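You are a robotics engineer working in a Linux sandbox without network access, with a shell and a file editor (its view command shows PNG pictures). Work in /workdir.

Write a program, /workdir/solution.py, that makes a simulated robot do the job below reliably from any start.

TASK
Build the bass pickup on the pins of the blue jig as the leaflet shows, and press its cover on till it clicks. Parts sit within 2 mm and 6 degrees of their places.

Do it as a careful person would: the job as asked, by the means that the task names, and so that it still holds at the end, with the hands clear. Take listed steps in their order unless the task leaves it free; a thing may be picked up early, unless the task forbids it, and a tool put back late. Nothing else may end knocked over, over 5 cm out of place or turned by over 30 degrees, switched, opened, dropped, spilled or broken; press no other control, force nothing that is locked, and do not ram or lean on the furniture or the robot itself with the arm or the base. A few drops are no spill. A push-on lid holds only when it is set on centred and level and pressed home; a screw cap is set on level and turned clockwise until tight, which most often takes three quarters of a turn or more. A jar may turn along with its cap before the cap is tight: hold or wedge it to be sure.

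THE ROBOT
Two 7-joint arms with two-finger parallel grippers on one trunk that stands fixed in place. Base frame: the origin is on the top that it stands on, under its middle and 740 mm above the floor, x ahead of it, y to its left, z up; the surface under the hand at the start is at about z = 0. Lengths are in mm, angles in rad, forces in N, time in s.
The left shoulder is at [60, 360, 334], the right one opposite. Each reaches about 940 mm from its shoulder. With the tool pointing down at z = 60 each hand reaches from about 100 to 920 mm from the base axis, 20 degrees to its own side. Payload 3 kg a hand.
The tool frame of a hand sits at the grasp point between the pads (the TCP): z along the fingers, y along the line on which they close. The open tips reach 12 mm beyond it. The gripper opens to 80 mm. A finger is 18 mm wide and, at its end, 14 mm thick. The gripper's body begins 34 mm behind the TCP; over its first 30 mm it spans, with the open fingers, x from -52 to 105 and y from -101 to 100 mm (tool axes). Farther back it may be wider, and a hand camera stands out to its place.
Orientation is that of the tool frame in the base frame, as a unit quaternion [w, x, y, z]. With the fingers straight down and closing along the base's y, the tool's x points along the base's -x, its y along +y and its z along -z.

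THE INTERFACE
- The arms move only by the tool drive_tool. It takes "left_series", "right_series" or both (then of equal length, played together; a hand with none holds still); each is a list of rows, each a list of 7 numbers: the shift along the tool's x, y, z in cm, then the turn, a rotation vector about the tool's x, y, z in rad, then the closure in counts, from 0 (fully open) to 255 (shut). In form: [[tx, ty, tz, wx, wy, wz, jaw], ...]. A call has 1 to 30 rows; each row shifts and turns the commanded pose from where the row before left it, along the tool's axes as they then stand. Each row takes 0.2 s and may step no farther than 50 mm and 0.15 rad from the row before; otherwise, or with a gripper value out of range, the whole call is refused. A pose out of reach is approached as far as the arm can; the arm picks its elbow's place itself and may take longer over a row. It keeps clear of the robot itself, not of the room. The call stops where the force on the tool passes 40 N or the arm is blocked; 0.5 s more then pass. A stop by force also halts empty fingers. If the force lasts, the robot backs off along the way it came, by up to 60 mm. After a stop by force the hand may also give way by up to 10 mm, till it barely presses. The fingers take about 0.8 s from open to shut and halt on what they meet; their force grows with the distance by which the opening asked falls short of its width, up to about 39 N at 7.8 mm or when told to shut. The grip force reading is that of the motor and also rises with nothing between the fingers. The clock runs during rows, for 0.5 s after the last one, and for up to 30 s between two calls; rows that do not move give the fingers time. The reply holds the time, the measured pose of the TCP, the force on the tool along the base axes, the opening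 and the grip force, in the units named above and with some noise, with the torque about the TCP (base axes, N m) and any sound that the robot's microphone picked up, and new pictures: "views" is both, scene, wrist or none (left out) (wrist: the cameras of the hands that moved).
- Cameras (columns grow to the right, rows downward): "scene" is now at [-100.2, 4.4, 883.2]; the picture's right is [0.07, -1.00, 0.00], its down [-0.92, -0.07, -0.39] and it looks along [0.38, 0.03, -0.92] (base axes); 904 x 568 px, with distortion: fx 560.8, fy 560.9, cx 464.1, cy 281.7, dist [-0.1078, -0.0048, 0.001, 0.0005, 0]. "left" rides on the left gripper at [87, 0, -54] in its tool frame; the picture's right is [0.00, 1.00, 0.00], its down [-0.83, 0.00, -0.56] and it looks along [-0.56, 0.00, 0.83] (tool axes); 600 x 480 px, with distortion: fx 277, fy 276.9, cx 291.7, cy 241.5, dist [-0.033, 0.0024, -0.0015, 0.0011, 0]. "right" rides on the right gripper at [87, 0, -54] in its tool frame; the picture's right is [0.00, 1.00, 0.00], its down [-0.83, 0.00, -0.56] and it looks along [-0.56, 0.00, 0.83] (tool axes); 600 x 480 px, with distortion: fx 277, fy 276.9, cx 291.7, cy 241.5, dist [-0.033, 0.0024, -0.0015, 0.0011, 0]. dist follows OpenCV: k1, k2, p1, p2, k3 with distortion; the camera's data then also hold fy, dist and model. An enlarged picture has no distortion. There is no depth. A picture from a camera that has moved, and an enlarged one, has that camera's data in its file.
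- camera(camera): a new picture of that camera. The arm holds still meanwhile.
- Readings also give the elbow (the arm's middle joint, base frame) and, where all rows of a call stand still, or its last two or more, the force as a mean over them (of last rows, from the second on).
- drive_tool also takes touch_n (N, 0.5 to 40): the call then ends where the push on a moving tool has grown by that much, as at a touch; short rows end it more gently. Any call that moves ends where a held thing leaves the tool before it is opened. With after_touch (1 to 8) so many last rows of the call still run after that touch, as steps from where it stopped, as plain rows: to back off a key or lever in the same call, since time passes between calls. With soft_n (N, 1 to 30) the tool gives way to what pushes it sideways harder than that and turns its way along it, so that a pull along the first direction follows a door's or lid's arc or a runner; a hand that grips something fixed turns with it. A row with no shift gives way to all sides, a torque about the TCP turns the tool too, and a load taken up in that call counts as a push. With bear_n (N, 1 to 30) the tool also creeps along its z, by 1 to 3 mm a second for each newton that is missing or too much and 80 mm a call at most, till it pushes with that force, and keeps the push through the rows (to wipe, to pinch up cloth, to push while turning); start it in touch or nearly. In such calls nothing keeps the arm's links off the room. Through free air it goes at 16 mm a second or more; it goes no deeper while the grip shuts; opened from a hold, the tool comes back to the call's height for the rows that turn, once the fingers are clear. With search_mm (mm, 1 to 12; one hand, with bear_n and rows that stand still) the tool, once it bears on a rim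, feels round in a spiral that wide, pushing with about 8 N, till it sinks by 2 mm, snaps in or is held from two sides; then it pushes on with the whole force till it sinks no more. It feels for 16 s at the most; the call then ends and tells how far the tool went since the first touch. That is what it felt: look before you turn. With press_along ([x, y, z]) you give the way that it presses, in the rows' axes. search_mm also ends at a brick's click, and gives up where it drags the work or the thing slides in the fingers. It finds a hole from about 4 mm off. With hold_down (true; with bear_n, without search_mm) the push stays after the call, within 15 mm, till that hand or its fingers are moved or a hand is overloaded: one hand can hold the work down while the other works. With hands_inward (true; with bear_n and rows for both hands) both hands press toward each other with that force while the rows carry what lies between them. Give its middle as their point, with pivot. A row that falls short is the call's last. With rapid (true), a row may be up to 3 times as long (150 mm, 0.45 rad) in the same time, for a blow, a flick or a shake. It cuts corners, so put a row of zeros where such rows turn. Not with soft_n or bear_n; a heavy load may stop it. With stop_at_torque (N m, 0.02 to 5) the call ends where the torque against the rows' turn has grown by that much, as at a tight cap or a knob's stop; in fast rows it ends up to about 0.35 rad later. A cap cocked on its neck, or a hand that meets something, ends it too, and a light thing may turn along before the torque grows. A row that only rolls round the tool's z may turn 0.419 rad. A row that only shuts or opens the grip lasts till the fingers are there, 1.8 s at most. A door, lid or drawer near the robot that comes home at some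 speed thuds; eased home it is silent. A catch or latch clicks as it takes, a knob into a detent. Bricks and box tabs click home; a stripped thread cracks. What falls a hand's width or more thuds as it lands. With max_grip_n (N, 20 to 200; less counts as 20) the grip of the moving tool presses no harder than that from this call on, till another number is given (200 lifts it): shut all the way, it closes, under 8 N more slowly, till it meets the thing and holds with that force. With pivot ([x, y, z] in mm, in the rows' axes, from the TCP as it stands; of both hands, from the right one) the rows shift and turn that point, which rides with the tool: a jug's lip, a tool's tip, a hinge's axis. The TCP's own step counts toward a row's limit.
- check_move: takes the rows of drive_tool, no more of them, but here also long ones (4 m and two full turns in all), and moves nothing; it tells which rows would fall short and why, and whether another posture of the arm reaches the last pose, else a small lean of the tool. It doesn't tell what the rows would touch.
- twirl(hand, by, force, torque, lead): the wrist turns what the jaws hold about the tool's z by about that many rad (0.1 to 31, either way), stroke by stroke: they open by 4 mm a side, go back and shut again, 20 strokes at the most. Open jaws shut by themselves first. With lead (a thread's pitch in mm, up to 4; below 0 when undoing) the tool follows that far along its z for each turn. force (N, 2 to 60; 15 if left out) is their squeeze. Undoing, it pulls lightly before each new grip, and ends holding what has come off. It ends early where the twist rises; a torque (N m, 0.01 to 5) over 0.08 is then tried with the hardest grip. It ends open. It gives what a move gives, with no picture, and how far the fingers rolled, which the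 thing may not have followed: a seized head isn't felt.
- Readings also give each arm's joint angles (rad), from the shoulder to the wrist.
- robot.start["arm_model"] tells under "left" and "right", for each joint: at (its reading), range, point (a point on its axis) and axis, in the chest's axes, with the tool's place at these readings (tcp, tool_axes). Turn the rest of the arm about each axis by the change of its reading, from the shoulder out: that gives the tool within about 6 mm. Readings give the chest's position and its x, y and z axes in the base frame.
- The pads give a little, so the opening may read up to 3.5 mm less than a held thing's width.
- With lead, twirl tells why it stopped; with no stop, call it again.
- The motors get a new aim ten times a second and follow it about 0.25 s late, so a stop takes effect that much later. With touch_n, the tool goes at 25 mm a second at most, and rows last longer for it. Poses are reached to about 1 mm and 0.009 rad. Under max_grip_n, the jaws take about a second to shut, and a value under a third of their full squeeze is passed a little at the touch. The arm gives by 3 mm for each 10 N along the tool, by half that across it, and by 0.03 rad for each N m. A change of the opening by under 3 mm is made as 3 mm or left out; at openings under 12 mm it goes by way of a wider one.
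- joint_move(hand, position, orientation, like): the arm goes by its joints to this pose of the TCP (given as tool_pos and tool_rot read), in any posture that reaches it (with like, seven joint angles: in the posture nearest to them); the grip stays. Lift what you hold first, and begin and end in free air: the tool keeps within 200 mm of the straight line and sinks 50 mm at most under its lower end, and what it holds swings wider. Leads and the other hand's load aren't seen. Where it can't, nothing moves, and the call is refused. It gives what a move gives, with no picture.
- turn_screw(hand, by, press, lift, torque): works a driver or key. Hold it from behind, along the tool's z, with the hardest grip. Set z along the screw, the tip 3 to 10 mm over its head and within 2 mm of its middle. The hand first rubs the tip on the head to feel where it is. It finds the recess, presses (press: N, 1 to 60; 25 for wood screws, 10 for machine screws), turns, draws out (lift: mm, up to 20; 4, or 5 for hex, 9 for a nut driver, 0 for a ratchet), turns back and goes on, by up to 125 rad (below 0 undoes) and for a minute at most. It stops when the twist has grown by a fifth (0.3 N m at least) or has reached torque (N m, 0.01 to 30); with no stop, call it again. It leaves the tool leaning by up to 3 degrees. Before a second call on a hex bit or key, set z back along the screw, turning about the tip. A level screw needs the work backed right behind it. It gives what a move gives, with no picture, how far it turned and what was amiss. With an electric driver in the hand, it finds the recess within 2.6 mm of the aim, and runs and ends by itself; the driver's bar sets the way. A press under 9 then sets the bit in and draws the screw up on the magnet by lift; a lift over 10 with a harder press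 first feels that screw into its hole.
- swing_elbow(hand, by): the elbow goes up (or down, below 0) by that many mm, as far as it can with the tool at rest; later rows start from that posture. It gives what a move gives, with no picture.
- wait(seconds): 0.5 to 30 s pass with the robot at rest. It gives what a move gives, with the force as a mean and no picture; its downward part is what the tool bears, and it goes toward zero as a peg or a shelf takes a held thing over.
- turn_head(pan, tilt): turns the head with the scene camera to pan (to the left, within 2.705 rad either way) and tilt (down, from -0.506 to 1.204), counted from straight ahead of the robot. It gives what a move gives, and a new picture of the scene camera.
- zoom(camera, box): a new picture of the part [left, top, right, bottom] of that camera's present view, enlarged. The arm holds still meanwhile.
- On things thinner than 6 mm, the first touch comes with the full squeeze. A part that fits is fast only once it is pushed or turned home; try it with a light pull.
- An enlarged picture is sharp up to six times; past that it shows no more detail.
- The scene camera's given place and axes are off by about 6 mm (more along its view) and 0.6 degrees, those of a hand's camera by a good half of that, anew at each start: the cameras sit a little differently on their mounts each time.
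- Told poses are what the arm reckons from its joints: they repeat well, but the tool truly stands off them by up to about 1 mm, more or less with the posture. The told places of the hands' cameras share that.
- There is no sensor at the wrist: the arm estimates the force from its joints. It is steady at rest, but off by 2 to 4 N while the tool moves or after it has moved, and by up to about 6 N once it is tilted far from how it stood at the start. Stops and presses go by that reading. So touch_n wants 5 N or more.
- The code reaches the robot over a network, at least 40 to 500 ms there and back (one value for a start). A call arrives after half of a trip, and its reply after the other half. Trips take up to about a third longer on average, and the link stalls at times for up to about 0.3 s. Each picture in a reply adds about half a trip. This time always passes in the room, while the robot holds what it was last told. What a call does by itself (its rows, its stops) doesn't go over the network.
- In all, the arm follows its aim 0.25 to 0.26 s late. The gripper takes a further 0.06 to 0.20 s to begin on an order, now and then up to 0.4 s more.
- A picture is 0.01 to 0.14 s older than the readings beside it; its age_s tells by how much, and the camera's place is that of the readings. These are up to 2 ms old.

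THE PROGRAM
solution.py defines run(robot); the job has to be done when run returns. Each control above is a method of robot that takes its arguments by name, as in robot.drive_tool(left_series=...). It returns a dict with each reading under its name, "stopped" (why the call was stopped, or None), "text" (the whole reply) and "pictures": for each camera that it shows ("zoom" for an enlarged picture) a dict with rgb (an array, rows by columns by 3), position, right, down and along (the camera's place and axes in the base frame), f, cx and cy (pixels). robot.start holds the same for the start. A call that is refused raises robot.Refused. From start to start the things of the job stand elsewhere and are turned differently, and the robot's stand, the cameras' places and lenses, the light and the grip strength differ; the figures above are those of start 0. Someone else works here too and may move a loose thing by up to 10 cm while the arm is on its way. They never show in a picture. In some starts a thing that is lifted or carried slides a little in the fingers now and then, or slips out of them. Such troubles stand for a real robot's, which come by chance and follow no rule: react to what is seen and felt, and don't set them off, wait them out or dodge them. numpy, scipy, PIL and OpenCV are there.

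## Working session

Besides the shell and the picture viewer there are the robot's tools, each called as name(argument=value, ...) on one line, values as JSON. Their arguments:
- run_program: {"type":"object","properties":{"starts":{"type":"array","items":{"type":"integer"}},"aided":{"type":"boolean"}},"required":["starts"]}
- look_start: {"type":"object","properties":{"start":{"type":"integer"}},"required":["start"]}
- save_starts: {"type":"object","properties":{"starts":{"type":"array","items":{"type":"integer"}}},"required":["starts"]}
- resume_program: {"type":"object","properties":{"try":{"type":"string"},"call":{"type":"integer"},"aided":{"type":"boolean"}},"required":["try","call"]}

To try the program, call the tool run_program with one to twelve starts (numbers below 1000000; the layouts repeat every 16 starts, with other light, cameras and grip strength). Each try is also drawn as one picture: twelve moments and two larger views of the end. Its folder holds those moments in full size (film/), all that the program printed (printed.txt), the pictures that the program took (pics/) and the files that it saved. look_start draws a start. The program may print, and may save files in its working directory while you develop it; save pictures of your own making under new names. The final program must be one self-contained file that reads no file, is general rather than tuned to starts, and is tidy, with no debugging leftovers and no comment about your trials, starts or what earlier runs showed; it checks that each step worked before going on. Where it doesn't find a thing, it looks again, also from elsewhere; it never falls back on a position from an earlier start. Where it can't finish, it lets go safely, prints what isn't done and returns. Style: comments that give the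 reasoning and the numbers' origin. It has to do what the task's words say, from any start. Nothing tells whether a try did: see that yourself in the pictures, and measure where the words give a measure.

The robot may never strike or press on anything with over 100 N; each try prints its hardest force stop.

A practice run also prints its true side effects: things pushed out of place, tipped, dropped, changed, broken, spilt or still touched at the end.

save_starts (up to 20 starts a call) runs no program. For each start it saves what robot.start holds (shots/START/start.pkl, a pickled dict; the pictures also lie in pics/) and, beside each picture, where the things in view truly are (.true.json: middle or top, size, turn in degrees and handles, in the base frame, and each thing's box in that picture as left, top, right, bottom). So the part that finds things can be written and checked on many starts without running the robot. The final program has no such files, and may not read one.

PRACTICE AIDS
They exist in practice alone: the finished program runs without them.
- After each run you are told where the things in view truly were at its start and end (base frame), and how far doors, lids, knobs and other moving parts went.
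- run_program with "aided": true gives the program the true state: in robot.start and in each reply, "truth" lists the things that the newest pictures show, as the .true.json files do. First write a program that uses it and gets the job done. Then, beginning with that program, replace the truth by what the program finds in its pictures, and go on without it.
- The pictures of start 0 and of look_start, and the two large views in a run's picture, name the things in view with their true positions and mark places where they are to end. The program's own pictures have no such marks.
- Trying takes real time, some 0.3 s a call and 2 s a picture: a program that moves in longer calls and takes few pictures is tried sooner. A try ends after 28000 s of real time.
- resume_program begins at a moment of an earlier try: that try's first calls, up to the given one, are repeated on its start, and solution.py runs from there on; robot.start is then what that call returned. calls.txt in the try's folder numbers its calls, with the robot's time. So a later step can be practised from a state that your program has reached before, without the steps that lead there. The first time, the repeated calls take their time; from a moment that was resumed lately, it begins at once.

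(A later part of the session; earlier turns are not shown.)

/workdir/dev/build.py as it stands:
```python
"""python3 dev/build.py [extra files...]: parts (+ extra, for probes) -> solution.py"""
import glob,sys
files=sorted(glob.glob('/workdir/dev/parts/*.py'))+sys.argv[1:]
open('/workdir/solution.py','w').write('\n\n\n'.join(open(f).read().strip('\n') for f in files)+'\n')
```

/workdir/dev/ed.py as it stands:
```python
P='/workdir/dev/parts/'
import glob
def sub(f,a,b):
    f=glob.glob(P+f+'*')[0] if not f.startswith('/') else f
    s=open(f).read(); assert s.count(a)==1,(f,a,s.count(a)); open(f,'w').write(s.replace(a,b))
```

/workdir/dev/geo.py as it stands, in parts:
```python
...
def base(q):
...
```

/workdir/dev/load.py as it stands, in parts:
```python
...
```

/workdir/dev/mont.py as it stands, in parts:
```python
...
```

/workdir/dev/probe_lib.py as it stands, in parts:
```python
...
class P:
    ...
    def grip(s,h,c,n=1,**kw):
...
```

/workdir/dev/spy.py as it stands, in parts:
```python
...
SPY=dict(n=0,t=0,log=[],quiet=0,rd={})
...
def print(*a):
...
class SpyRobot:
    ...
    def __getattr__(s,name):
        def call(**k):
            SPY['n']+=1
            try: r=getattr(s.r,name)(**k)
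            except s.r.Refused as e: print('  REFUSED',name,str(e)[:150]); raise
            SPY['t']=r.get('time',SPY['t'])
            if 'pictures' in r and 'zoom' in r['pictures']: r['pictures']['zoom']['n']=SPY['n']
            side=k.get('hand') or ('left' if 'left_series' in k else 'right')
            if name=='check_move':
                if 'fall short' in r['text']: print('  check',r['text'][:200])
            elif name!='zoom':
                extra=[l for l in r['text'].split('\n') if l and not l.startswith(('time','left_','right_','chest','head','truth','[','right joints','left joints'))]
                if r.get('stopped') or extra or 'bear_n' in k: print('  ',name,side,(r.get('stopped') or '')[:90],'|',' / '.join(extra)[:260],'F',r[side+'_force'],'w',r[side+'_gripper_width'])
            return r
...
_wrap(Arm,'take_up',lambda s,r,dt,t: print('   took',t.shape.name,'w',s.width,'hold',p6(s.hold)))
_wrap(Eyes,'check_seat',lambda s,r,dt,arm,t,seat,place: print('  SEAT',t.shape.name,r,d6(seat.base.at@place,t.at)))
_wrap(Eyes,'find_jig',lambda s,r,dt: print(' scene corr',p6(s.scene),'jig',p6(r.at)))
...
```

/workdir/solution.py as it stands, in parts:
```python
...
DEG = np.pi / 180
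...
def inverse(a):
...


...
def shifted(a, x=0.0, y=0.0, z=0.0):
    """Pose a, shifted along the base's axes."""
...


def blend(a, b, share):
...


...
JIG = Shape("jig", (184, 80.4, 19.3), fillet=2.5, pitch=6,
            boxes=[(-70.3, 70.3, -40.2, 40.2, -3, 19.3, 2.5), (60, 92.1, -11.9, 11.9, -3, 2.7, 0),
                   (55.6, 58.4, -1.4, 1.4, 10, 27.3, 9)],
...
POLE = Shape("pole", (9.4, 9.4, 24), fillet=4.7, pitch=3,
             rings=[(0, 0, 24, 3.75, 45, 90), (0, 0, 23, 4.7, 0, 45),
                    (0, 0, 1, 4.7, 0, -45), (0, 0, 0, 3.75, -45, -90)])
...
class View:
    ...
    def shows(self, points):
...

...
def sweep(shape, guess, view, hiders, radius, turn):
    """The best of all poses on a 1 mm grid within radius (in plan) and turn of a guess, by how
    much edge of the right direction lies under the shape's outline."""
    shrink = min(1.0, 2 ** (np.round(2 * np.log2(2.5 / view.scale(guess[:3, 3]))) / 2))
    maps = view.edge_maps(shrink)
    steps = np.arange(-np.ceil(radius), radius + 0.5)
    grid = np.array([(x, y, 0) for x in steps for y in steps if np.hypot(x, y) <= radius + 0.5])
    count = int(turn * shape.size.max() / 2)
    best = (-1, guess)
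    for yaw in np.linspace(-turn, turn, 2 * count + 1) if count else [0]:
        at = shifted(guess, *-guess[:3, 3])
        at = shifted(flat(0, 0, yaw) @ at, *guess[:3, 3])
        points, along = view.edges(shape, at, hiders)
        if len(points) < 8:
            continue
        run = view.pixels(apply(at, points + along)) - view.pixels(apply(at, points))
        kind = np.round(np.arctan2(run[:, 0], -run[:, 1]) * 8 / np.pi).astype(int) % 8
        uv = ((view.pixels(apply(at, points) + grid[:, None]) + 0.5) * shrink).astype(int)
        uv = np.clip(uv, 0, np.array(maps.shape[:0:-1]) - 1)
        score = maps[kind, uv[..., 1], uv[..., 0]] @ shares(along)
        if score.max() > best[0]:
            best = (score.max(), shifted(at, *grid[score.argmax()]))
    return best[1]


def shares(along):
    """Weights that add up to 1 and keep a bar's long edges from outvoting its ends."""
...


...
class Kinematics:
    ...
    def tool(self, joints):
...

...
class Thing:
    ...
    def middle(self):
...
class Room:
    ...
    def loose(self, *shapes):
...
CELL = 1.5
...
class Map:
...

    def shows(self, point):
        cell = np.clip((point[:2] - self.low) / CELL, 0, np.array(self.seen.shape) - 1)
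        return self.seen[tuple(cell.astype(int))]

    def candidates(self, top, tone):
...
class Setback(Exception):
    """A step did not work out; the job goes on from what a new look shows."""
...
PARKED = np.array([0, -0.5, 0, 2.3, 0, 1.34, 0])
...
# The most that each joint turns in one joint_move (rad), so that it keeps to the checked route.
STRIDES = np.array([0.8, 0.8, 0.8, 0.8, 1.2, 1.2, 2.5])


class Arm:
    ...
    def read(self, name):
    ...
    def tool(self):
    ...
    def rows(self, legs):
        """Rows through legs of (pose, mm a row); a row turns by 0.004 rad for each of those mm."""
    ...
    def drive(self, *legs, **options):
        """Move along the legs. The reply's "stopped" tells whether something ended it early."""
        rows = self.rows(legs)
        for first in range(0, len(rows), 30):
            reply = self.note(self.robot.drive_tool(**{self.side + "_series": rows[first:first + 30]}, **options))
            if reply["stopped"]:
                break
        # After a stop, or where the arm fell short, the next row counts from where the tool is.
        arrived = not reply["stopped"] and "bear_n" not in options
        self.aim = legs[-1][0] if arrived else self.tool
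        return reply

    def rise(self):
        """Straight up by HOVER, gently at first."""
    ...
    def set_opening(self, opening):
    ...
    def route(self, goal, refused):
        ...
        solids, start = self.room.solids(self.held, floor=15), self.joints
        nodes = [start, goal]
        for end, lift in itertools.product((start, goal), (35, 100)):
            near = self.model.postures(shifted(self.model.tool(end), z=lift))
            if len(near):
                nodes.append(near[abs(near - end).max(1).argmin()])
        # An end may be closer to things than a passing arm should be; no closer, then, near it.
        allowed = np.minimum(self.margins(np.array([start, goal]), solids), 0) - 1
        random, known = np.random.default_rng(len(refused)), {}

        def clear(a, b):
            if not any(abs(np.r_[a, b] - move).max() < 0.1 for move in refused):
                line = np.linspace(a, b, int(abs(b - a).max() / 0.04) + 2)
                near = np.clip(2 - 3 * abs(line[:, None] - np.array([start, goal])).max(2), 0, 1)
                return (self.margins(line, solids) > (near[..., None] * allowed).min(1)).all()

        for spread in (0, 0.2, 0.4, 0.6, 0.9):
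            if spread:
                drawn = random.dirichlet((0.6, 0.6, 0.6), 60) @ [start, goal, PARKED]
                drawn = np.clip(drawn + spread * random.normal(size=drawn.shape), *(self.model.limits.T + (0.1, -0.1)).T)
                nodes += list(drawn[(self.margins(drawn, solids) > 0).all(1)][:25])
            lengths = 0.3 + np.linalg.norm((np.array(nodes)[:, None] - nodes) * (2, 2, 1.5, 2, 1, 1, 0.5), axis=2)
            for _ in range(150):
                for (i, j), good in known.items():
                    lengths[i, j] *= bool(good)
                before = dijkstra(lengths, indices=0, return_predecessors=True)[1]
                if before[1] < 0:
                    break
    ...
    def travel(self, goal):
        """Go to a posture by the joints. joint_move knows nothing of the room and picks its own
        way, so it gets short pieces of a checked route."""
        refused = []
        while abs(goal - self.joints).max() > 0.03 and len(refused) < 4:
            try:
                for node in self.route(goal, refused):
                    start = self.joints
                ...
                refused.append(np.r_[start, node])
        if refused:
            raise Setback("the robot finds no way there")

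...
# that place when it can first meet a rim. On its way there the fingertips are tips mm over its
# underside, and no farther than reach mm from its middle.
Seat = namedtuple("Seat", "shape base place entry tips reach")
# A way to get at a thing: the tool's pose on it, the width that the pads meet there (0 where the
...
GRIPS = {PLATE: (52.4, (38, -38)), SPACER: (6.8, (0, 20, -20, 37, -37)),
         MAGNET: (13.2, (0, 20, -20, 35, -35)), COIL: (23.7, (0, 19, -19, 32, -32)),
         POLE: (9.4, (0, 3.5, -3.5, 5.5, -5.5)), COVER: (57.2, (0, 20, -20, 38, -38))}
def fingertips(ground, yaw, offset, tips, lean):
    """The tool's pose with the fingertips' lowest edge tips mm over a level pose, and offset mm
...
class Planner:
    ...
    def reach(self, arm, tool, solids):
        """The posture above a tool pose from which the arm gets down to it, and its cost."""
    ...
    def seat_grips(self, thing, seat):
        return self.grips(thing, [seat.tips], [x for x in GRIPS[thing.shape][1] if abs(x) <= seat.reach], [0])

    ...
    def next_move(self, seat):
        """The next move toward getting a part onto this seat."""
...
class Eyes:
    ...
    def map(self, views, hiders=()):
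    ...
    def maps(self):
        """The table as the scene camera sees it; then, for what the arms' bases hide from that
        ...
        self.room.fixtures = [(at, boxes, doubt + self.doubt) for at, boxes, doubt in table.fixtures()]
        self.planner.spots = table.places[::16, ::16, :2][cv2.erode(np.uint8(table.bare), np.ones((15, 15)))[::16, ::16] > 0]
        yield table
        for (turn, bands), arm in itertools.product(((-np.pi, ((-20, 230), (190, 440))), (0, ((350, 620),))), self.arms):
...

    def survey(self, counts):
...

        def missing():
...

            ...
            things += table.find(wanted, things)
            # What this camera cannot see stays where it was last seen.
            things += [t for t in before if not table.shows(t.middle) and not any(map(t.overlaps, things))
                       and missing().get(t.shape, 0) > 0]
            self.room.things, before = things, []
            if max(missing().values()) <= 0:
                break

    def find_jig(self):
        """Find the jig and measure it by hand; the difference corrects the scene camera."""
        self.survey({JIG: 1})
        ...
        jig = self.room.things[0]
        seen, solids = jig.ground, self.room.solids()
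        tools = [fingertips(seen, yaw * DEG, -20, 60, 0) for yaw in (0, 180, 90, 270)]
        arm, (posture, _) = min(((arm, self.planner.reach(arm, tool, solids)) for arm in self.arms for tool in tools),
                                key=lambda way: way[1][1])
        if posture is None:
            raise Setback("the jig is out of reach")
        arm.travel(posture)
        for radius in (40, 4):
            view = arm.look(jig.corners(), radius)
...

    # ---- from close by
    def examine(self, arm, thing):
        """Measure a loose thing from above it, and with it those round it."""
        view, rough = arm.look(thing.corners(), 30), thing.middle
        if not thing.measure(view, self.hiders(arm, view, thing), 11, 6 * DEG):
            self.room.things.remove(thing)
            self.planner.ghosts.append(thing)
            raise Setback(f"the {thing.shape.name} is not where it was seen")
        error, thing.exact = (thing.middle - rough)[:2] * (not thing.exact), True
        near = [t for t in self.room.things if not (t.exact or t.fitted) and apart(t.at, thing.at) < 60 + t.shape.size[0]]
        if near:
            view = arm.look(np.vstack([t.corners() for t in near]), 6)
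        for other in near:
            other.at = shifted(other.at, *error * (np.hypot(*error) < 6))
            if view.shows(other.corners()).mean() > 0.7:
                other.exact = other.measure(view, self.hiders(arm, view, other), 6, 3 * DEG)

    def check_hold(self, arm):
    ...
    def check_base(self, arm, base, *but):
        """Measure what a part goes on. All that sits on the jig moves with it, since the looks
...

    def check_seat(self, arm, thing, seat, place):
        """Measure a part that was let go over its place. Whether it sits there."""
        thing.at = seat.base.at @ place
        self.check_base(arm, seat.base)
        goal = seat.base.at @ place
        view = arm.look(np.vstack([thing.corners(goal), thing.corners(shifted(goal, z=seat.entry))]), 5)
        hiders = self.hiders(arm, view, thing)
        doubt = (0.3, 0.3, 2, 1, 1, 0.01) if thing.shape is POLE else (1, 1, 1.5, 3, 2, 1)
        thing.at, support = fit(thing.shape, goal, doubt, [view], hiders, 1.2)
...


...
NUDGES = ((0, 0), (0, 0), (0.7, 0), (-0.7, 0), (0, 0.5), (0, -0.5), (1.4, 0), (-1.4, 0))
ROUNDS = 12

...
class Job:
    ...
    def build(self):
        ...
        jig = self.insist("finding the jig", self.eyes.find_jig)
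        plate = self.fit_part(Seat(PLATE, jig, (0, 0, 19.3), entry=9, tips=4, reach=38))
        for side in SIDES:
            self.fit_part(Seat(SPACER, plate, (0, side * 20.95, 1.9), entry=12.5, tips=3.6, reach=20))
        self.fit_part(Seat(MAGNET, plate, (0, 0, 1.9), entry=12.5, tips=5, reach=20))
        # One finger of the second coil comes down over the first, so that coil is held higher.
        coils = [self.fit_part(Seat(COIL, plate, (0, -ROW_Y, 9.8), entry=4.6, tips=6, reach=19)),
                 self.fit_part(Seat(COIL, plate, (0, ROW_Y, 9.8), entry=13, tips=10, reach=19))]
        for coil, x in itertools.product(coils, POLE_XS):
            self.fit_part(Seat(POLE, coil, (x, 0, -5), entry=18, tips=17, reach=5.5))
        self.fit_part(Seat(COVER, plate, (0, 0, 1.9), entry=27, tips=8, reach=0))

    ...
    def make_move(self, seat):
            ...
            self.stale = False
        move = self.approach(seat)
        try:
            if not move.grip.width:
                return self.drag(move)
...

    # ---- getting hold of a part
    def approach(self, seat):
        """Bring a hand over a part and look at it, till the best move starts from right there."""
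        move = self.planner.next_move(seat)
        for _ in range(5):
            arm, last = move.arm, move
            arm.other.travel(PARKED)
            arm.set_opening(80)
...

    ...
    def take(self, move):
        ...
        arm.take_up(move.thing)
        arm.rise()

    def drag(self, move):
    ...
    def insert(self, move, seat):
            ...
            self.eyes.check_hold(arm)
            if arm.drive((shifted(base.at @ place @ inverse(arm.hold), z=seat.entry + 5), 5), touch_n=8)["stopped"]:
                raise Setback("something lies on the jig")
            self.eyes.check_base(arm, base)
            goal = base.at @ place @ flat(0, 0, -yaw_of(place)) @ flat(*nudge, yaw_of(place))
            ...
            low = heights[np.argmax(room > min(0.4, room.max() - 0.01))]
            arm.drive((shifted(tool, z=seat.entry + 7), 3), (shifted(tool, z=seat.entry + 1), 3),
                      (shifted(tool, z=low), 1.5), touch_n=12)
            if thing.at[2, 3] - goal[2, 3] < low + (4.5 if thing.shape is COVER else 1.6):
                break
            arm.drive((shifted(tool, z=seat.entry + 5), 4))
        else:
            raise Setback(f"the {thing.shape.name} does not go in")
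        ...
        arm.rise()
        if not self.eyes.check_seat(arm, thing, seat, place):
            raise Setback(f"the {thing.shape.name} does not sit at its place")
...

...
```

View /workdir/pics/m.png

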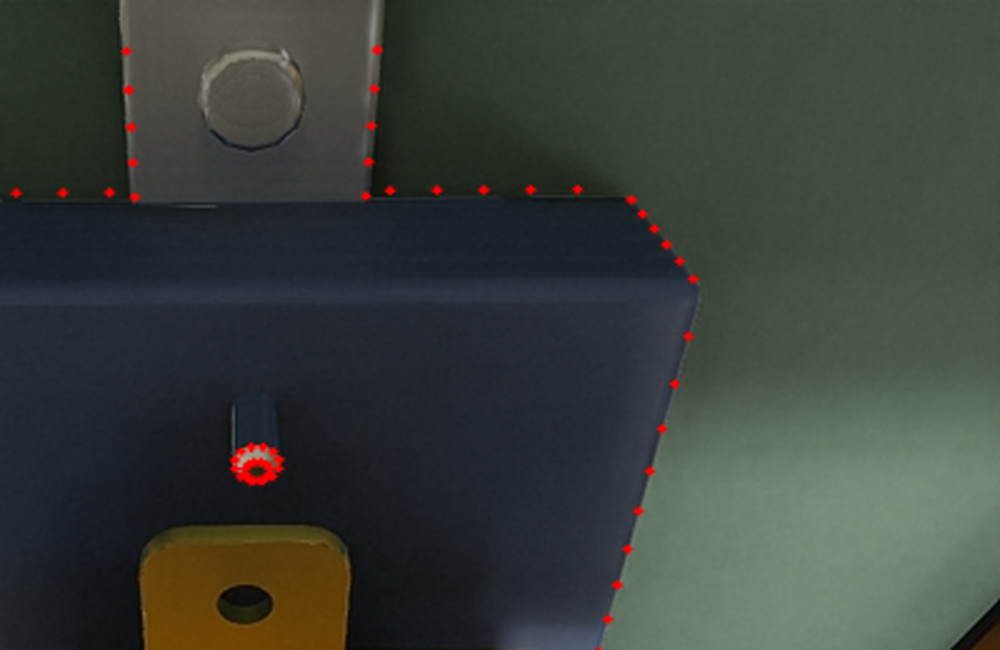

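```bash
cd /workdir; python3 - <<'EOF'
exec(open('/workdir/dev/ed.py').read())
sub('20','(-70.3, 70.3, -40.2, 40.2, -3, 19.3, 2.5)','(-70.3, 70.3, -40.2, 40.2, -2, 19.3, 2.5)')
sub('30','''        score = maps[kind, uv[..., 1], uv[..., 0]] @ shares(along)
''','''        # Where the outline leaves a direction open, the guess stands.
        score = maps[kind, uv[..., 1], uv[..., 0]] @ shares(along) - 0.02 * np.linalg.norm(grid, axis=1) / radius
''')
sub('55','''    def shows(self, point):
        cell = np.clip((point[:2] - self.low) / CELL, 0, np.array(self.seen.shape) - 1)
        return self.seen[tuple(cell.astype(int))]
''','''    def is_bare(self, point):
        cell = np.clip((point[:2] - self.low) / CELL, 0, np.array(self.bare.shape) - 1)
        return self.bare[tuple(cell.astype(int))]

    def spots(self):
        """Places with 10 mm of bare table round them, on a 24 mm grid."""
        return self.places[::16, ::16, :2][cv2.erode(np.uint8(self.bare), np.ones((15, 15)))[::16, ::16] > 0]
''')
sub('75','''        self.planner.spots = table.places[::16, ::16, :2][cv2.erode(np.uint8(table.bare), np.ones((15, 15)))[::16, ::16] > 0]
''','''        self.planner.spots = np.vstack([table.spots()] + [t.middle[:2] for t in self.room.loose(*GRIPS)])
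''')
sub('75','''            # What this camera cannot see stays where it was last seen.
            things += [t for t in before if not table.shows(t.middle) and not any(map(t.overlaps, things))
                       and missing().get(t.shape, 0) > 0]
''','''            # What is not made out stays where it was last seen, unless the table is bare there.
            for thing in before:
                if missing().get(thing.shape, 0) > 0 and not (table.is_bare(thing.middle) or any(map(thing.overlaps, things))):
                    things.append(thing)
''')
sub('75','''            if max(missing().values()) <= 0:
                break
''','''            if max(missing().values()) <= 0:
                break
        # A part's own place is a spot, too, once it is lifted.
        self.planner.spots = np.vstack([self.planner.spots] + [t.middle[:2] for t in self.room.loose(*GRIPS) if t.at[2, 3] < 10])
''')
sub('75','''np.vstack([table.spots()] + [t.middle[:2] for t in self.room.loose(*GRIPS)])''','table.spots()')
sub('70','''# underside, and no farther than reach mm from its middle.
Seat = namedtuple("Seat", "shape base place entry tips reach")''','''# underside, and at one of the offsets from its middle.
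Seat = namedtuple("Seat", "shape base place entry tips offsets")''')
sub('70','[x for x in GRIPS[thing.shape][1] if abs(x) <= seat.reach]','seat.offsets')
sub('80','entry=9, tips=4, reach=38','entry=9, tips=4, offsets=[-38]')
sub('80','tips=3.6, reach=20','tips=3.6, offsets=[0, 20, -20]')
sub('80','tips=5, reach=20','tips=5, offsets=[0, 20, -20]')
sub('80','tips=6, reach=19','tips=6, offsets=[0, 19, -19]')
sub('80','tips=10, reach=19','tips=10, offsets=[0, 19, -19]')
sub('80','tips=17, reach=5.5','tips=17, offsets=GRIPS[POLE][1]')
sub('80','tips=8, reach=0','tips=8, offsets=[0]')
sub('80','''            if arm.drive((shifted(base.at @ place @ inverse(arm.hold), z=seat.entry + 5), 5), touch_n=8)["stopped"]:
                raise Setback("something lies on the jig")
''','')
sub('80','''            arm.drive((shifted(tool, z=seat.entry + 7), 3), (shifted(tool, z=seat.entry + 1), 3),
                      (shifted(tool, z=low), 1.5), touch_n=12)
''','''            arm.drive((shifted(tool, z=seat.entry + 15), 5), (shifted(tool, z=seat.entry + 2), 4),
                      (shifted(tool, z=low), 1.5), touch_n=12)
''')
sub('80','''            arm.drive((shifted(tool, z=seat.entry + 5), 4))
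''','''            arm.rise()
''')
sub('80','''        move = self.approach(seat)
        try:
            if not move.grip.width:''','''        move = self.planner.next_move(seat)
        try:
            move = self.approach(move, seat)
            if not move.grip.width:''')
sub('80','''    def approach(self, seat):''','''    def approach(self, move, seat):''')
sub('80','''        move = self.planner.next_move(seat)
        for _ in range(5):''','''        for _ in range(5):''')
sub('60','''        rows = self.rows(legs)
        for first''','''        rows, path = self.rows(legs), [self.aim] + [goal for goal, _ in legs]
        for first''')
sub('60','''        # After a stop, or where the arm fell short, the next row counts from where the tool is.
        arrived = not reply["stopped"] and "bear_n" not in options
        self.aim = legs[-1][0] if arrived else self.tool
        return reply
''','''        # After a touch the next row counts from the path, as far along as the tool got; after
        # any other stop or a press, from where the tool is.
        self.aim, tool = path[-1], self.tool
        if "row's line" in (reply["stopped"] or ""):
            line = [blend(a, b, share) for a, b in zip(path, path[1:]) for share in np.linspace(0, 1, 200)]
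            self.aim = min(line, key=lambda at: np.linalg.norm(at[:3, 3] - tool[:3, 3]))
        elif reply["stopped"] or "bear_n" in options:
            self.aim = tool
        return reply
''')
sub('60','''        random, known = np.random.default_rng(len(refused)), {}
''','''        known = {}
''')
sub('60','''drawn = random.dirichlet(''','''drawn = RANDOM.dirichlet(''')
sub('60','''spread * random.normal(''','''spread * RANDOM.normal(''')
sub('60','''STRIDES = np.array([0.8, 0.8, 0.8, 0.8, 1.2, 1.2, 2.5])
''','''STRIDES = np.array([0.8, 0.8, 0.8, 0.8, 1.2, 1.2, 2.5])
RANDOM = np.random.default_rng(0)
''')
sub('60','len(refused) < 4:','len(refused) < 7:')
sub('60','''        if refused:
            raise Setback("the robot finds no way there")''','''        if len(refused) == 7:
            raise Setback("the robot finds no way there")''')
S='/workdir/dev/spy.py'
sub(S,"""except s.r.Refused as e: print('  REFUSED',name,str(e)[:150]); raise""","""except s.r.Refused as e:
                SPY['n']-=1; print('  REFUSED',name,str(e)[:150],k.get('hand'),np.array(SPY['rd'].get(k.get('hand','')+'_joint angles',0)),np.array(k.get('like',0))); raise
            SPY['rd'].update(r)""")
sub(S,"(r.get('stopped') or '')[:90],'|',' / '.join(extra)[:260]","' / '.join(extra).replace('the force on the tool changed by as much as was asked; the commanded pose now lies on the row','TOUCH')[:330]")
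EOF
python3 dev/build.py dev/spy.py;  python3 -c "import ast;ast.parse(open('solution.py').read())"
```

```text
(no output)
```

run_program(starts=[14,5], aided=true)

```text
start 14: the program ran to its end; ended at 355 s after 171 calls; force stops 0; side effects: none; picture: runs/018_start14/film.png
truly, at the start (base frame, mm): brass baseplate middle [215.0, 154.0, 7.0], turned 29.0 degrees; ceramic bar magnet middle [130.0, -179.0, 4.0], turned -67.0 degrees; maple spacer middle [367.0, -225.0, 4.0], turned -103.0 degrees; wound coil middle [337.0, 187.0, 7.0], turned -109.0 degrees; maple spacer middle [438.0, -194.0, 4.0], turned -107.0 degrees; wound coil middle [228.0, -10.0, 7.0], turned 74.0 degrees; steel pole piece middle [86.0, -112.0, 12.0], turned -3.0 degrees; steel pole piece middle [499.0, -83.0, 12.0], turned 36.0 degrees; steel pole piece middle [410.0, -57.0, 12.0], turned 105.0 degrees; steel pole piece middle [416.0, -288.0, 12.0], turned 134.0 degrees; steel pole piece middle [469.0, -83.0, 12.0], turned -140.0 degrees; steel pole piece middle [486.0, -182.0, 12.0], turned 109.0 degrees; steel pole piece middle [186.0, -193.0, 12.0], turned -81.0 degrees; steel pole piece middle [314.0, -190.0, 12.0], turned 23.0 degrees; cream pickup cover middle [438.0, 205.0, 12.0], turned -116.0 degrees; bass pickup leaflet middle [627.0, -7.0, 133.0], turned -90.0 degrees
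truly, at the end (base frame, mm): brass baseplate middle [340.0, -7.0, 27.0], turned -90.0 degrees; ceramic bar magnet middle [130.0, -179.0, 4.0], turned -67.0 degrees; maple spacer middle [361.0, -7.0, 26.0], turned -89.0 degrees; wound coil middle [337.0, 187.0, 7.0], turned -109.0 degrees; maple spacer middle [320.0, -8.0, 26.0], turned -89.0 degrees; wound coil middle [196.0, 8.0, 7.0], turned 150.0 degrees; steel pole piece middle [86.0, -112.0, 12.0], turned -3.0 degrees; steel pole piece middle [499.0, -83.0, 12.0], turned 36.0 degrees; steel pole piece middle [364.0, -159.0, 12.0], turned 105.0 degrees; steel pole piece middle [416.0, -288.0, 12.0], turned 134.0 degrees; steel pole piece middle [172.0, -87.0, 12.0], turned 40.0 degrees; steel pole piece middle [486.0, -182.0, 12.0], turned 109.0 degrees; steel pole piece middle [186.0, -193.0, 12.0], turned -81.0 degrees; steel pole piece middle [314.0, -190.0, 12.0], turned 23.0 degrees; cream pickup cover middle [438.0, 205.0, 12.0], turned -116.0 degrees; ukulele neck leaflet middle [627.0, 448.0, 133.0], turned -90.0 degrees
[79] fitting the spacer: the spacer does not sit at its place
[133] fitting the spacer: no grip fits the spacer
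[141] fitting the spacer: no grip fits the spacer
[146] fitting the spacer: no grip fits the spacer
[151] fitting the spacer: no grip fits the spacer
[156] fitting the spacer: no grip fits the spacer
[161] fitting the spacer: no grip fits the spacer
[166] fitting the spacer: no grip fits the spacer
[171] fitting the spacer: no grip fits the spacer
[171] not done: fitting the spacer, and the steps after it

start 5: the program ran to its end; ended at 430 s after 319 calls; force stops 0; side effects: none; picture: runs/018_start5/film.png
truly, at the start (base frame, mm): brass baseplate middle [286.0, 204.0, 7.0], turned -80.0 degrees; ceramic bar magnet middle [385.0, -306.0, 4.0], turned -134.0 degrees; maple spacer middle [415.0, -144.0, 4.0], turned -88.0 degrees; wound coil middle [395.0, 207.0, 7.0], turned 134.0 degrees; maple spacer middle [457.0, -216.0, 4.0], turned -70.0 degrees; wound coil middle [143.0, -42.0, 7.0], turned 177.0 degrees; steel pole piece middle [258.0, -79.0, 12.0], turned -39.0 degrees; steel pole piece middle [205.0, -325.0, 12.0], turned 107.0 degrees; steel pole piece middle [260.0, -22.0, 12.0], turned -117.0 degrees; steel pole piece middle [155.0, -127.0, 12.0], turned -67.0 degrees; steel pole piece middle [217.0, -7.0, 12.0], turned -31.0 degrees; steel pole piece middle [474.0, -57.0, 12.0], turned 134.0 degrees; steel pole piece middle [359.0, -167.0, 12.0], turned 2.0 degrees; steel pole piece middle [479.0, -85.0, 12.0], turned -35.0 degrees; cream pickup cover middle [442.0, 62.0, 12.0], turned 154.0 degrees; bass pickup leaflet middle [625.0, 0.0, 133.0], turned -92.0 degrees
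truly, at the end (base frame, mm): brass baseplate middle [340.0, -8.0, 27.0], turned -90.0 degrees; ceramic bar magnet middle [339.0, -8.0, 26.0], turned -90.0 degrees; maple spacer middle [360.0, -8.0, 26.0], turned -90.0 degrees; wound coil middle [395.0, 207.0, 7.0], turned 134.0 degrees; maple spacer middle [319.0, -8.0, 26.0], turned -90.0 degrees; wound coil middle [143.0, -42.0, 7.0], turned 177.0 degrees; steel pole piece middle [258.0, -79.0, 12.0], turned -39.0 degrees; steel pole piece middle [205.0, -325.0, 12.0], turned 107.0 degrees; steel pole piece middle [260.0, -22.0, 12.0], turned -117.0 degrees; steel pole piece middle [155.0, -127.0, 12.0], turned -67.0 degrees; steel pole piece middle [217.0, -7.0, 12.0], turned -31.0 degrees; steel pole piece middle [474.0, -57.0, 12.0], turned 134.0 degrees; steel pole piece middle [359.0, -167.0, 12.0], turned 2.0 degrees; steel pole piece middle [479.0, -85.0, 12.0], turned -35.0 degrees; cream pickup cover middle [442.0, 62.0, 12.0], turned 154.0 degrees; ukulele neck leaflet middle [627.0, 448.0, 133.0], turned -90.0 degrees
[111] fitting the magnet: the magnet does not sit at its place
[130] fitting the magnet: the fingers closed to 19 mm, not on the magnet
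[149] fitting the magnet: the fingers closed to 20 mm, not on the magnet
[168] fitting the magnet: the fingers closed to 19 mm, not on the magnet
[186] fitting the magnet: the fingers closed to 21 mm, not on the magnet
[205] fitting the magnet: the fingers closed to 20 mm, not on the magnet
[224] fitting the magnet: the fingers closed to 20 mm, not on the magnet
[242] fitting the magnet: the fingers closed to 21 mm, not on the magnet
[261] fitting the magnet: the fingers closed to 21 mm, not on the magnet
[279] fitting the magnet: the fingers closed to 20 mm, not on the magnet
[297] fitting the magnet: the fingers closed to 21 mm, not on the magnet
[316] fitting the magnet: the fingers closed to 20 mm, not on the magnet
[316] not done: fitting the magnet, and the steps after it
```

```bash
cd /workdir; cat > dev/sp.sh <<'EOF'
#!/bin/bash
# sp.sh RUN from to [grep]
awk -v a=$2 -v b=$3 '{n=substr($1,2)+0} n>=a&&n<=b' /workdir/runs/*$1/spy.txt | grep -E "${4:-.}" | sed -E 's/ +/ /g; s/\[ /[/g; s/ \]/]/g; s/ [0-9]+s\]/]/' | cut -c1-${W:-190}
EOF
chmod +x dev/sp.sh; dev/sp.sh 018_start14 30 79 "check_|touch_n.: 12|SEAT|TOUCH|PLAN"; echo; dev/sp.sh 018_start5 30 112 "check_|touch_n.: 12|SEAT|TOUCH"
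```

```text
[35] fit check_hold baseplate pic 35 sup 0.98 d [-0.23 -0.26 -0.09 0.04 -0.07 0.08] at [339.13 -8.32 62.67 0.29 0.01 -89.54]
[36] fit check_base jig pic 36 sup 0.85 d [0.55 0.67 -0.39 0.01 -0.16 0.36] at [339.9 -8.23 -0.73 0.01 -0.16 90.35]
[37] drive {'touch_n': 12} off [-0.2 -0.33 -1.3 -0.07 0.07 -0.1] F [1. 0.4 3.6] T [-0.06 0.16 0.35] z 35.1
[40] fit check_base jig pic 40 sup 0.88 d [-0.47 -0.35 0.83 -0.05 0.18 -0.1] at [340.26 -7.73 0.1 -0.05 0.18 90.25]
[41] fit check_seat baseplate pic 41 sup 0.98 d [0.6 -0.01 0.43 -0.2 0.16 0.23] at [340.23 -8.26 19.83 -0.15 -0.01 -89.52]
[41] SEAT baseplate True [0.6 -0.01 0.43 -0.2 0.16 0.23]
[41] PLAN spacer [439. -195.] seat right lean -0 yaw 73 open 14.8 cost 0.6 to [319. -8.] q [0.41 0.26 0. 2.66 0. 0.22 -0.87] 0.4s
[45] PLAN spacer [439. -193.] seat right lean -0 yaw 74 open 14.8 cost 0.5 to [319. -8.] q [0.42 0.26 -0. 2.66 0. 0.22 -0.87] 0.4s
[52] fit check_hold spacer pic 52 sup 0.86 d [-0.96 0.04 0.48 0.46 -0.23 -0.04] at [319.52 -10.02 68.66 0.67 -0.46 90.57]
[53] fit check_base baseplate pic 53 sup 0.93 d [-0.18 0.07 -0.19 0.1 -0.01 0.06] at [340.32 -8.08 19.63 0.1 -0.01 -89.46]
[54] drive {'touch_n': 12} off [0.66 -0.65 -0.12 0.15 -0.09 0.02] F [1.4 -0.4 0.8] T [0.06 0.21 0.09] z 37.3
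[57] fit check_base baseplate pic 57 sup 0.95 d [0.36 0.16 -0.23 -0.05 0.03 0.05] at [340.47 -8.44 19.4 -0.05 0.03 -89.4]
[58] fit check_seat spacer pic 58 sup 0.98 d [-0.42 -0.39 0.62 0.36 0.56 -0.29] at [319.92 -9.08 21.94 0.41 0.53 90.31]
[58] SEAT spacer True [-0.42 -0.39 0.62 0.36 0.56 -0.29]
[58] PLAN spacer [367. -226.] seat left lean -0 yaw -103 open 14.8 cost 1.2 to [361. -8.] q [1.09 0.73 0. 1.75 0. 0.66 -0.71] 0.6s
[65] PLAN spacer [367. -225.] seat left lean -0 yaw -103 open 14.8 cost 0.6 to [361. -8.] q [1.09 0.73 0. 1.75 -0. 0.66 -0.71] 0.5s
[73] fit check_hold spacer pic 73 sup 0.95 d [0.07 -0.03 -0.45 -0.03 0.05 0.01] at [361.6 -8.08 66.98 0.1 -0.12 90.63]
[74] fit check_base baseplate pic 74 sup 0.95 d [-0.75 0.48 0.78 -0.15 -0.01 -0.13] at [339.95 -7.69 20.19 -0.15 -0.01 -89.53]
[75] drive {'touch_n': 12} off [-0.11 0.18 -0.1 -0.02 0.04 -0.08] F [-1.3 -0.7 0.8] T [-0.01 0.12 -0.02] z 37.5
[78] fit check_base baseplate pic 78 sup 0.94 d [-0. -0.04 -0.8 0.03 -0.12 0.06] at [339.93 -7.68 19.38 0.03 -0.12 -89.47]
[79] fit check_seat spacer pic 79 sup 1.00 d [-0.27 -0.08 -1.58 0.07 1.79 0.13] at [360.97 -7.76 19.71 0.04 1.91 90.66]
[79] SEAT spacer False [-0.27 -0.08 -1.58 0.07 1.79 0.13]

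[34] fit check_hold baseplate pic 34 sup 0.97 d [-0.02 -0.22 0.83 -0.1 -0. 0.19] at [339.11 -8.41 64.87 -0.16 0.08 89.94]
[35] fit check_base jig pic 35 sup 0.85 d [0.11 -0.07 0.18 0.02 -0.09 0.38] at [339.08 -7.81 0.35 0.02 -0.09 90.04]
[36] drive {'touch_n': 12} off [0.12 0.2 -0.33 0.14 0.09 -0.07] F [0.4 -2.9 0.2] T [0.1 -0.02 -0.01] z 35.0
[39] fit check_base jig pic 39 sup 0.88 d [0.59 -0.21 -0.25 0.02 -0.04 -0.18] at [339.29 -7.24 0.1 0.02 -0.04 89.86]
[40] fit check_seat baseplate pic 40 sup 0.95 d [-0.7 0.3 0.19 0.1 0.12 0.14] at [339. -7.96 19.59 0.12 0.07 90.]
[40] SEAT baseplate True [-0.7 0.3 0.19 0.1 0.12 0.14]
[52] fit check_hold spacer pic 52 sup 0.85 d [-2.63 -0.03 0.15 -0.23 -0.26 -0.03] at [359.34 -9.69 68.02 -0.21 -0.11 90.19]
[53] fit check_base baseplate pic 53 sup 0.96 d [0.19 0.32 0.13 0.13 -0.04 -0.08] at [338.69 -7.76 19.71 0.13 -0.04 89.92]
[54] drive {'touch_n': 12} off [-0.07 0.31 -0.4 -0.05 -0.13 0.07] F [0.1 -3.8 -0.8] T [0.37 0. -0.08] z 37.4
[57] fit check_base baseplate pic 57 sup 0.94 d [-0.48 -0.14 -0.09 0. -0.04 -0.08] at [338.85 -8.24 19.62 0. -0.04 89.84]
[58] fit check_seat spacer pic 58 sup 0.99 d [0.44 0.19 -0.57 0. -0.79 -0.15] at [359.61 -7.85 20.95 0.01 -0.83 89.69]
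[58] SEAT spacer True [0.44 0.19 -0.57 0. -0.79 -0.15]
[83] fit check_hold spacer pic 83 sup 0.90 d [0.12 0.04 -0.14 0.23 -0.15 -0.18] at [317.95 -8.58 67.38 0.41 -0.26 89.39]
[84] fit check_base baseplate pic 84 sup 0.95 d [-0.41 0.32 -0.13 -0.05 0.03 0.1] at [338.53 -8.65 19.49 -0.05 0.03 89.94]
[85] drive {'touch_n': 12} off [-0.48 -0.19 -0.56 0.04 -0.31 0.01] F [-0.9 -2.3 -1.5] T [0.24 -0.13 0.] z 37.5
[88] fit check_base baseplate pic 88 sup 0.97 d [0.26 -0.19 0.35 0.01 0.07 -0.01] at [338.71 -8.39 19.84 0.01 0.07 89.94]
[89] fit check_seat spacer pic 89 sup 1.00 d [-0.59 0.01 0.4 0.04 -0.27 -0.31] at [317.76 -8.95 22.15 0.05 -0.19 89.62]
[89] SEAT spacer True [-0.59 0.01 0.4 0.04 -0.27 -0.31]
[105] fit check_hold magnet pic 105 sup 1.00 d [0.29 0.2 -0.02 0.22 -0.32 -0.06] at [338.62 -7.69 67.73 0.14 -0.07 89.79]
[106] fit check_base baseplate pic 106 sup 0.91 d [-0.01 0.15 0.17 0.21 0.31 -0.13] at [339.56 -7.39 20.02 0.21 0.31 89.81]
[107] drive {'touch_n': 12} off [-0.41 -0.07 -0.26 -0.05 -0.05 -0.01] F [-1.3 -2.9 0.7] T [0.37 -0.04 0.03] z 43.1
[110] fit check_base baseplate pic 110 sup 0.86 d [-0.09 0.41 0.12 0.19 0.21 0.02] at [339.18 -7.44 20.14 0.19 0.21 89.83]
[111] fit check_seat magnet pic 111 sup 0.68 d [2.97 -0.08 4.54 0.12 -2.76 -0.08] at [339.29 -4.45 26.56 0.31 -2.56 89.74]
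[111] fit check_seat magnet pic 111 sup 0.96 d [1.81 -0.16 6. -0.13 1.02 0.05] at [339.38 -5.6 28.02 0.06 1.23 89.88]
[111] SEAT magnet False [1.81 -0.16 6. -0.13 1.02 0.05]
```

```bash
cd /workdir; python3 dev/ov.py 018_start5 pics/m.png 2 1 111 52 106 -110
```

```text
(no output)
```

View /workdir/pics/m.png

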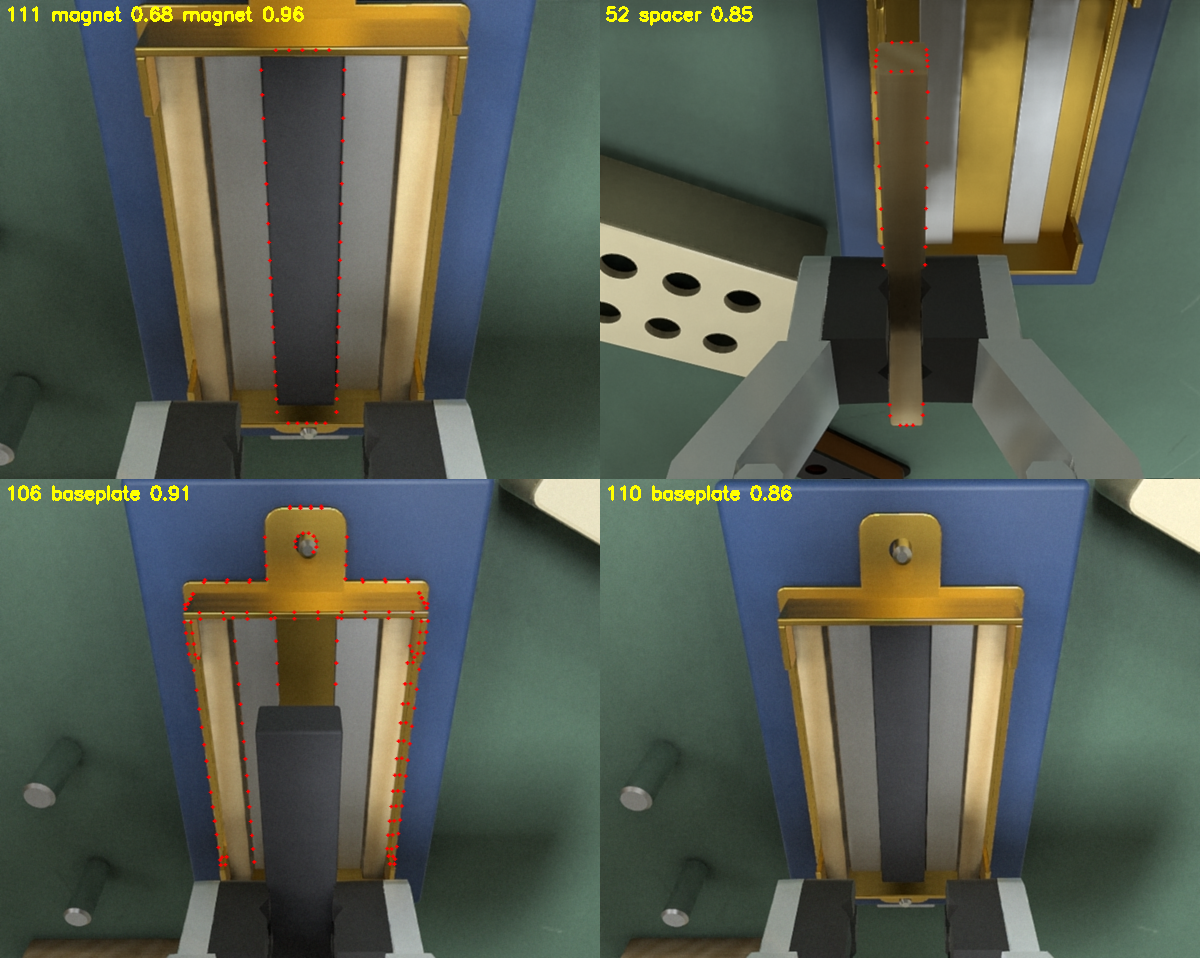

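```bash
cd /workdir; python3 - <<'EOF'
exec(open('/workdir/dev/ed.py').read())
sub('75','''        seen, solids = jig.ground, self.room.solids()
        tools = [fingertips(seen, yaw * DEG, -20, 60, 0) for yaw in (0, 180, 90, 270)]
        arm, (posture, _) = min(((arm, self.planner.reach(arm, tool, solids)) for arm in self.arms for tool in tools),
                                key=lambda way: way[1][1])
        if posture is None:
            raise Setback("the jig is out of reach")
        arm.travel(posture)
''','''        seen, arm = jig.ground, self.view_from_side(jig.ground, 60)
''')
sub('75','''    # ---- from close by
''','''    # ---- from close by
    def view_from_side(self, ground, tips):
        """Bring a hand over a level pose with its camera beside it, where heights show best."""
        solids, ways = self.room.solids(), []
        for arm, yaw in itertools.product(self.arms, (90, 270, 55, 125, 235, 305)):
            posture, cost = self.planner.reach(arm, fingertips(ground, yaw * DEG, -15, tips, 0), solids)
            if posture is not None:
                ways.append((cost + 0.3 * abs(posture - arm.joints).max() + 2 * arm.parked + 2 * bool(yaw % 90), arm, posture))
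        if not ways:
            raise Setback("no hand gets a view of the jig")
        _, arm, posture = min(ways, key=lambda way: way[0])
        arm.other.travel(PARKED)
        arm.set_opening(80)
        arm.travel(posture)
        return arm

''')
sub('75','''    def check_seat(self, arm, thing, seat, place):''','''    def check_seat(self, thing, seat, place):''')
sub('75','''        thing.at = seat.base.at @ place
        self.check_base(arm, seat.base)
''','''        thing.at = seat.base.at @ place
        arm = self.view_from_side(seat.base.ground, 15)
        self.check_base(arm, seat.base)
''')
sub('75','''(1, 1, 1.5, 3, 2, 1)''','''(0.6, 0.3, 1.5, 1, 2, 0.3)''')
sub('80','self.eyes.check_seat(arm, thing, seat, place)','self.eyes.check_seat(thing, seat, place)')
S='/workdir/dev/spy.py'
sub(S,"lambda s,r,dt,arm,t,seat,place","lambda s,r,dt,t,seat,place")
sub('80','ROUNDS = 12','ROUNDS = 8')
EOF
python3 dev/build.py dev/spy.py;  python3 -c "import ast;ast.parse(open('solution.py').read())"
```

```text
(no output)
```

run_program(starts=[14,5], aided=true)

```text
start 14: the program ran to its end; ended at 1032 s after 509 calls; force stops 0; side effects: none; picture: runs/019_start14/film.png
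truly, at the start (base frame, mm): brass baseplate middle [215.0, 154.0, 7.0], turned 29.0 degrees; ceramic bar magnet middle [130.0, -179.0, 4.0], turned -67.0 degrees; maple spacer middle [367.0, -225.0, 4.0], turned -103.0 degrees; wound coil middle [337.0, 187.0, 7.0], turned -109.0 degrees; maple spacer middle [438.0, -194.0, 4.0], turned -107.0 degrees; wound coil middle [228.0, -10.0, 7.0], turned 74.0 degrees; steel pole piece middle [86.0, -112.0, 12.0], turned -3.0 degrees; steel pole piece middle [499.0, -83.0, 12.0], turned 36.0 degrees; steel pole piece middle [410.0, -57.0, 12.0], turned 105.0 degrees; steel pole piece middle [416.0, -288.0, 12.0], turned 134.0 degrees; steel pole piece middle [469.0, -83.0, 12.0], turned -140.0 degrees; steel pole piece middle [486.0, -182.0, 12.0], turned 109.0 degrees; steel pole piece middle [186.0, -193.0, 12.0], turned -81.0 degrees; steel pole piece middle [314.0, -190.0, 12.0], turned 23.0 degrees; cream pickup cover middle [438.0, 205.0, 12.0], turned -116.0 degrees; bass pickup leaflet middle [627.0, -7.0, 133.0], turned -90.0 degrees
truly, at the end (base frame, mm): brass baseplate middle [268.0, 152.0, 7.0], turned 150.0 degrees; wound coil middle [261.0, 142.0, 17.0], turned 150.0 degrees; maple spacer middle [278.0, 170.0, 6.0], turned 150.0 degrees; wound coil middle [274.0, 163.0, 17.0], turned -30.0 degrees; steel pole piece middle [298.0, 149.0, 17.0], turned -15.0 degrees; steel pole piece middle [248.0, 178.0, 17.0], turned -77.0 degrees; steel pole piece middle [265.0, 168.0, 17.0], turned 52.0 degrees; steel pole piece middle [236.0, 156.0, 17.0], turned 78.0 degrees; cream pickup cover middle [268.0, 152.0, 14.0], turned 150.0 degrees; ukulele neck leaflet middle [627.0, 448.0, 133.0], turned -90.0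 degrees
[315] fitting the cover: the cover did not click
[340] fitting the cover: the baseplate does not show on the jig
[366] fitting the cover: the baseplate does not show on the jig
[393] fitting the cover: the baseplate does not show on the jig
[419] fitting the cover: the baseplate does not show on the jig
[445] fitting the cover: the baseplate does not show on the jig
[473] fitting the cover: the baseplate does not show on the jig
[499] fitting the cover: the baseplate does not show on the jig
[499] not done: fitting the cover, and the steps after it

start 5: the program ran to its end; ended at 495 s after 367 calls; force stops 0; side effects: none; picture: runs/019_start5/film.png
truly, at the start (base frame, mm): brass baseplate middle [286.0, 204.0, 7.0], turned -80.0 degrees; ceramic bar magnet middle [385.0, -306.0, 4.0], turned -134.0 degrees; maple spacer middle [415.0, -144.0, 4.0], turned -88.0 degrees; wound coil middle [395.0, 207.0, 7.0], turned 134.0 degrees; maple spacer middle [457.0, -216.0, 4.0], turned -70.0 degrees; wound coil middle [143.0, -42.0, 7.0], turned 177.0 degrees; steel pole piece middle [258.0, -79.0, 12.0], turned -39.0 degrees; steel pole piece middle [205.0, -325.0, 12.0], turned 107.0 degrees; steel pole piece middle [260.0, -22.0, 12.0], turned -117.0 degrees; steel pole piece middle [155.0, -127.0, 12.0], turned -67.0 degrees; steel pole piece middle [217.0, -7.0, 12.0], turned -31.0 degrees; steel pole piece middle [474.0, -57.0, 12.0], turned 134.0 degrees; steel pole piece middle [359.0, -167.0, 12.0], turned 2.0 degrees; steel pole piece middle [479.0, -85.0, 12.0], turned -35.0 degrees; cream pickup cover middle [442.0, 62.0, 12.0], turned 154.0 degrees; bass pickup leaflet middle [625.0, 0.0, 133.0], turned -92.0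 degrees
truly, at the end (base frame, mm): brass baseplate middle [340.0, -7.0, 27.0], turned -90.0 degrees; ceramic bar magnet middle [339.0, -8.0, 26.0], turned -90.0 degrees; maple spacer middle [360.0, -8.0, 26.0], turned -90.0 degrees; wound coil middle [402.0, 73.0, 31.0], turned 102.0 degrees; maple spacer middle [318.0, -7.0, 26.0], turned -90.0 degrees; wound coil middle [349.0, -7.0, 37.0], turned -84.0 degrees; steel pole piece middle [258.0, -79.0, 12.0], turned -39.0 degrees; steel pole piece middle [205.0, -325.0, 12.0], turned 107.0 degrees; steel pole piece middle [260.0, -22.0, 12.0], turned -117.0 degrees; steel pole piece middle [155.0, -127.0, 12.0], turned -67.0 degrees; steel pole piece middle [217.0, -7.0, 12.0], turned -31.0 degrees; steel pole piece middle [474.0, -57.0, 12.0], turned 134.0 degrees; steel pole piece middle [359.0, -167.0, 12.0], turned 2.0 degrees; steel pole piece middle [479.0, -85.0, 12.0], turned -35.0 degrees; cream pickup cover middle [442.0, 62.0, 12.0], turned 154.0 degrees; ukulele neck leaflet middle [627.0, 448.0, 133.0], turned -90.0 degrees
[69] fitting the spacer: the fingers closed to 15 mm, not on the spacer
[146] fitting the coil: the coil slipped out of the fingers
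[181] fitting the coil: no loose coil is in sight
[212] fitting the coil: no loose coil is in sight
[243] fitting the coil: no loose coil is in sight
[274] fitting the coil: no loose coil is in sight
[305] fitting the coil: no loose coil is in sight
[336] fitting the coil: no loose coil is in sight
[367] fitting the coil: no loose coil is in sight
[367] not done: fitting the coil, and the steps after it
```

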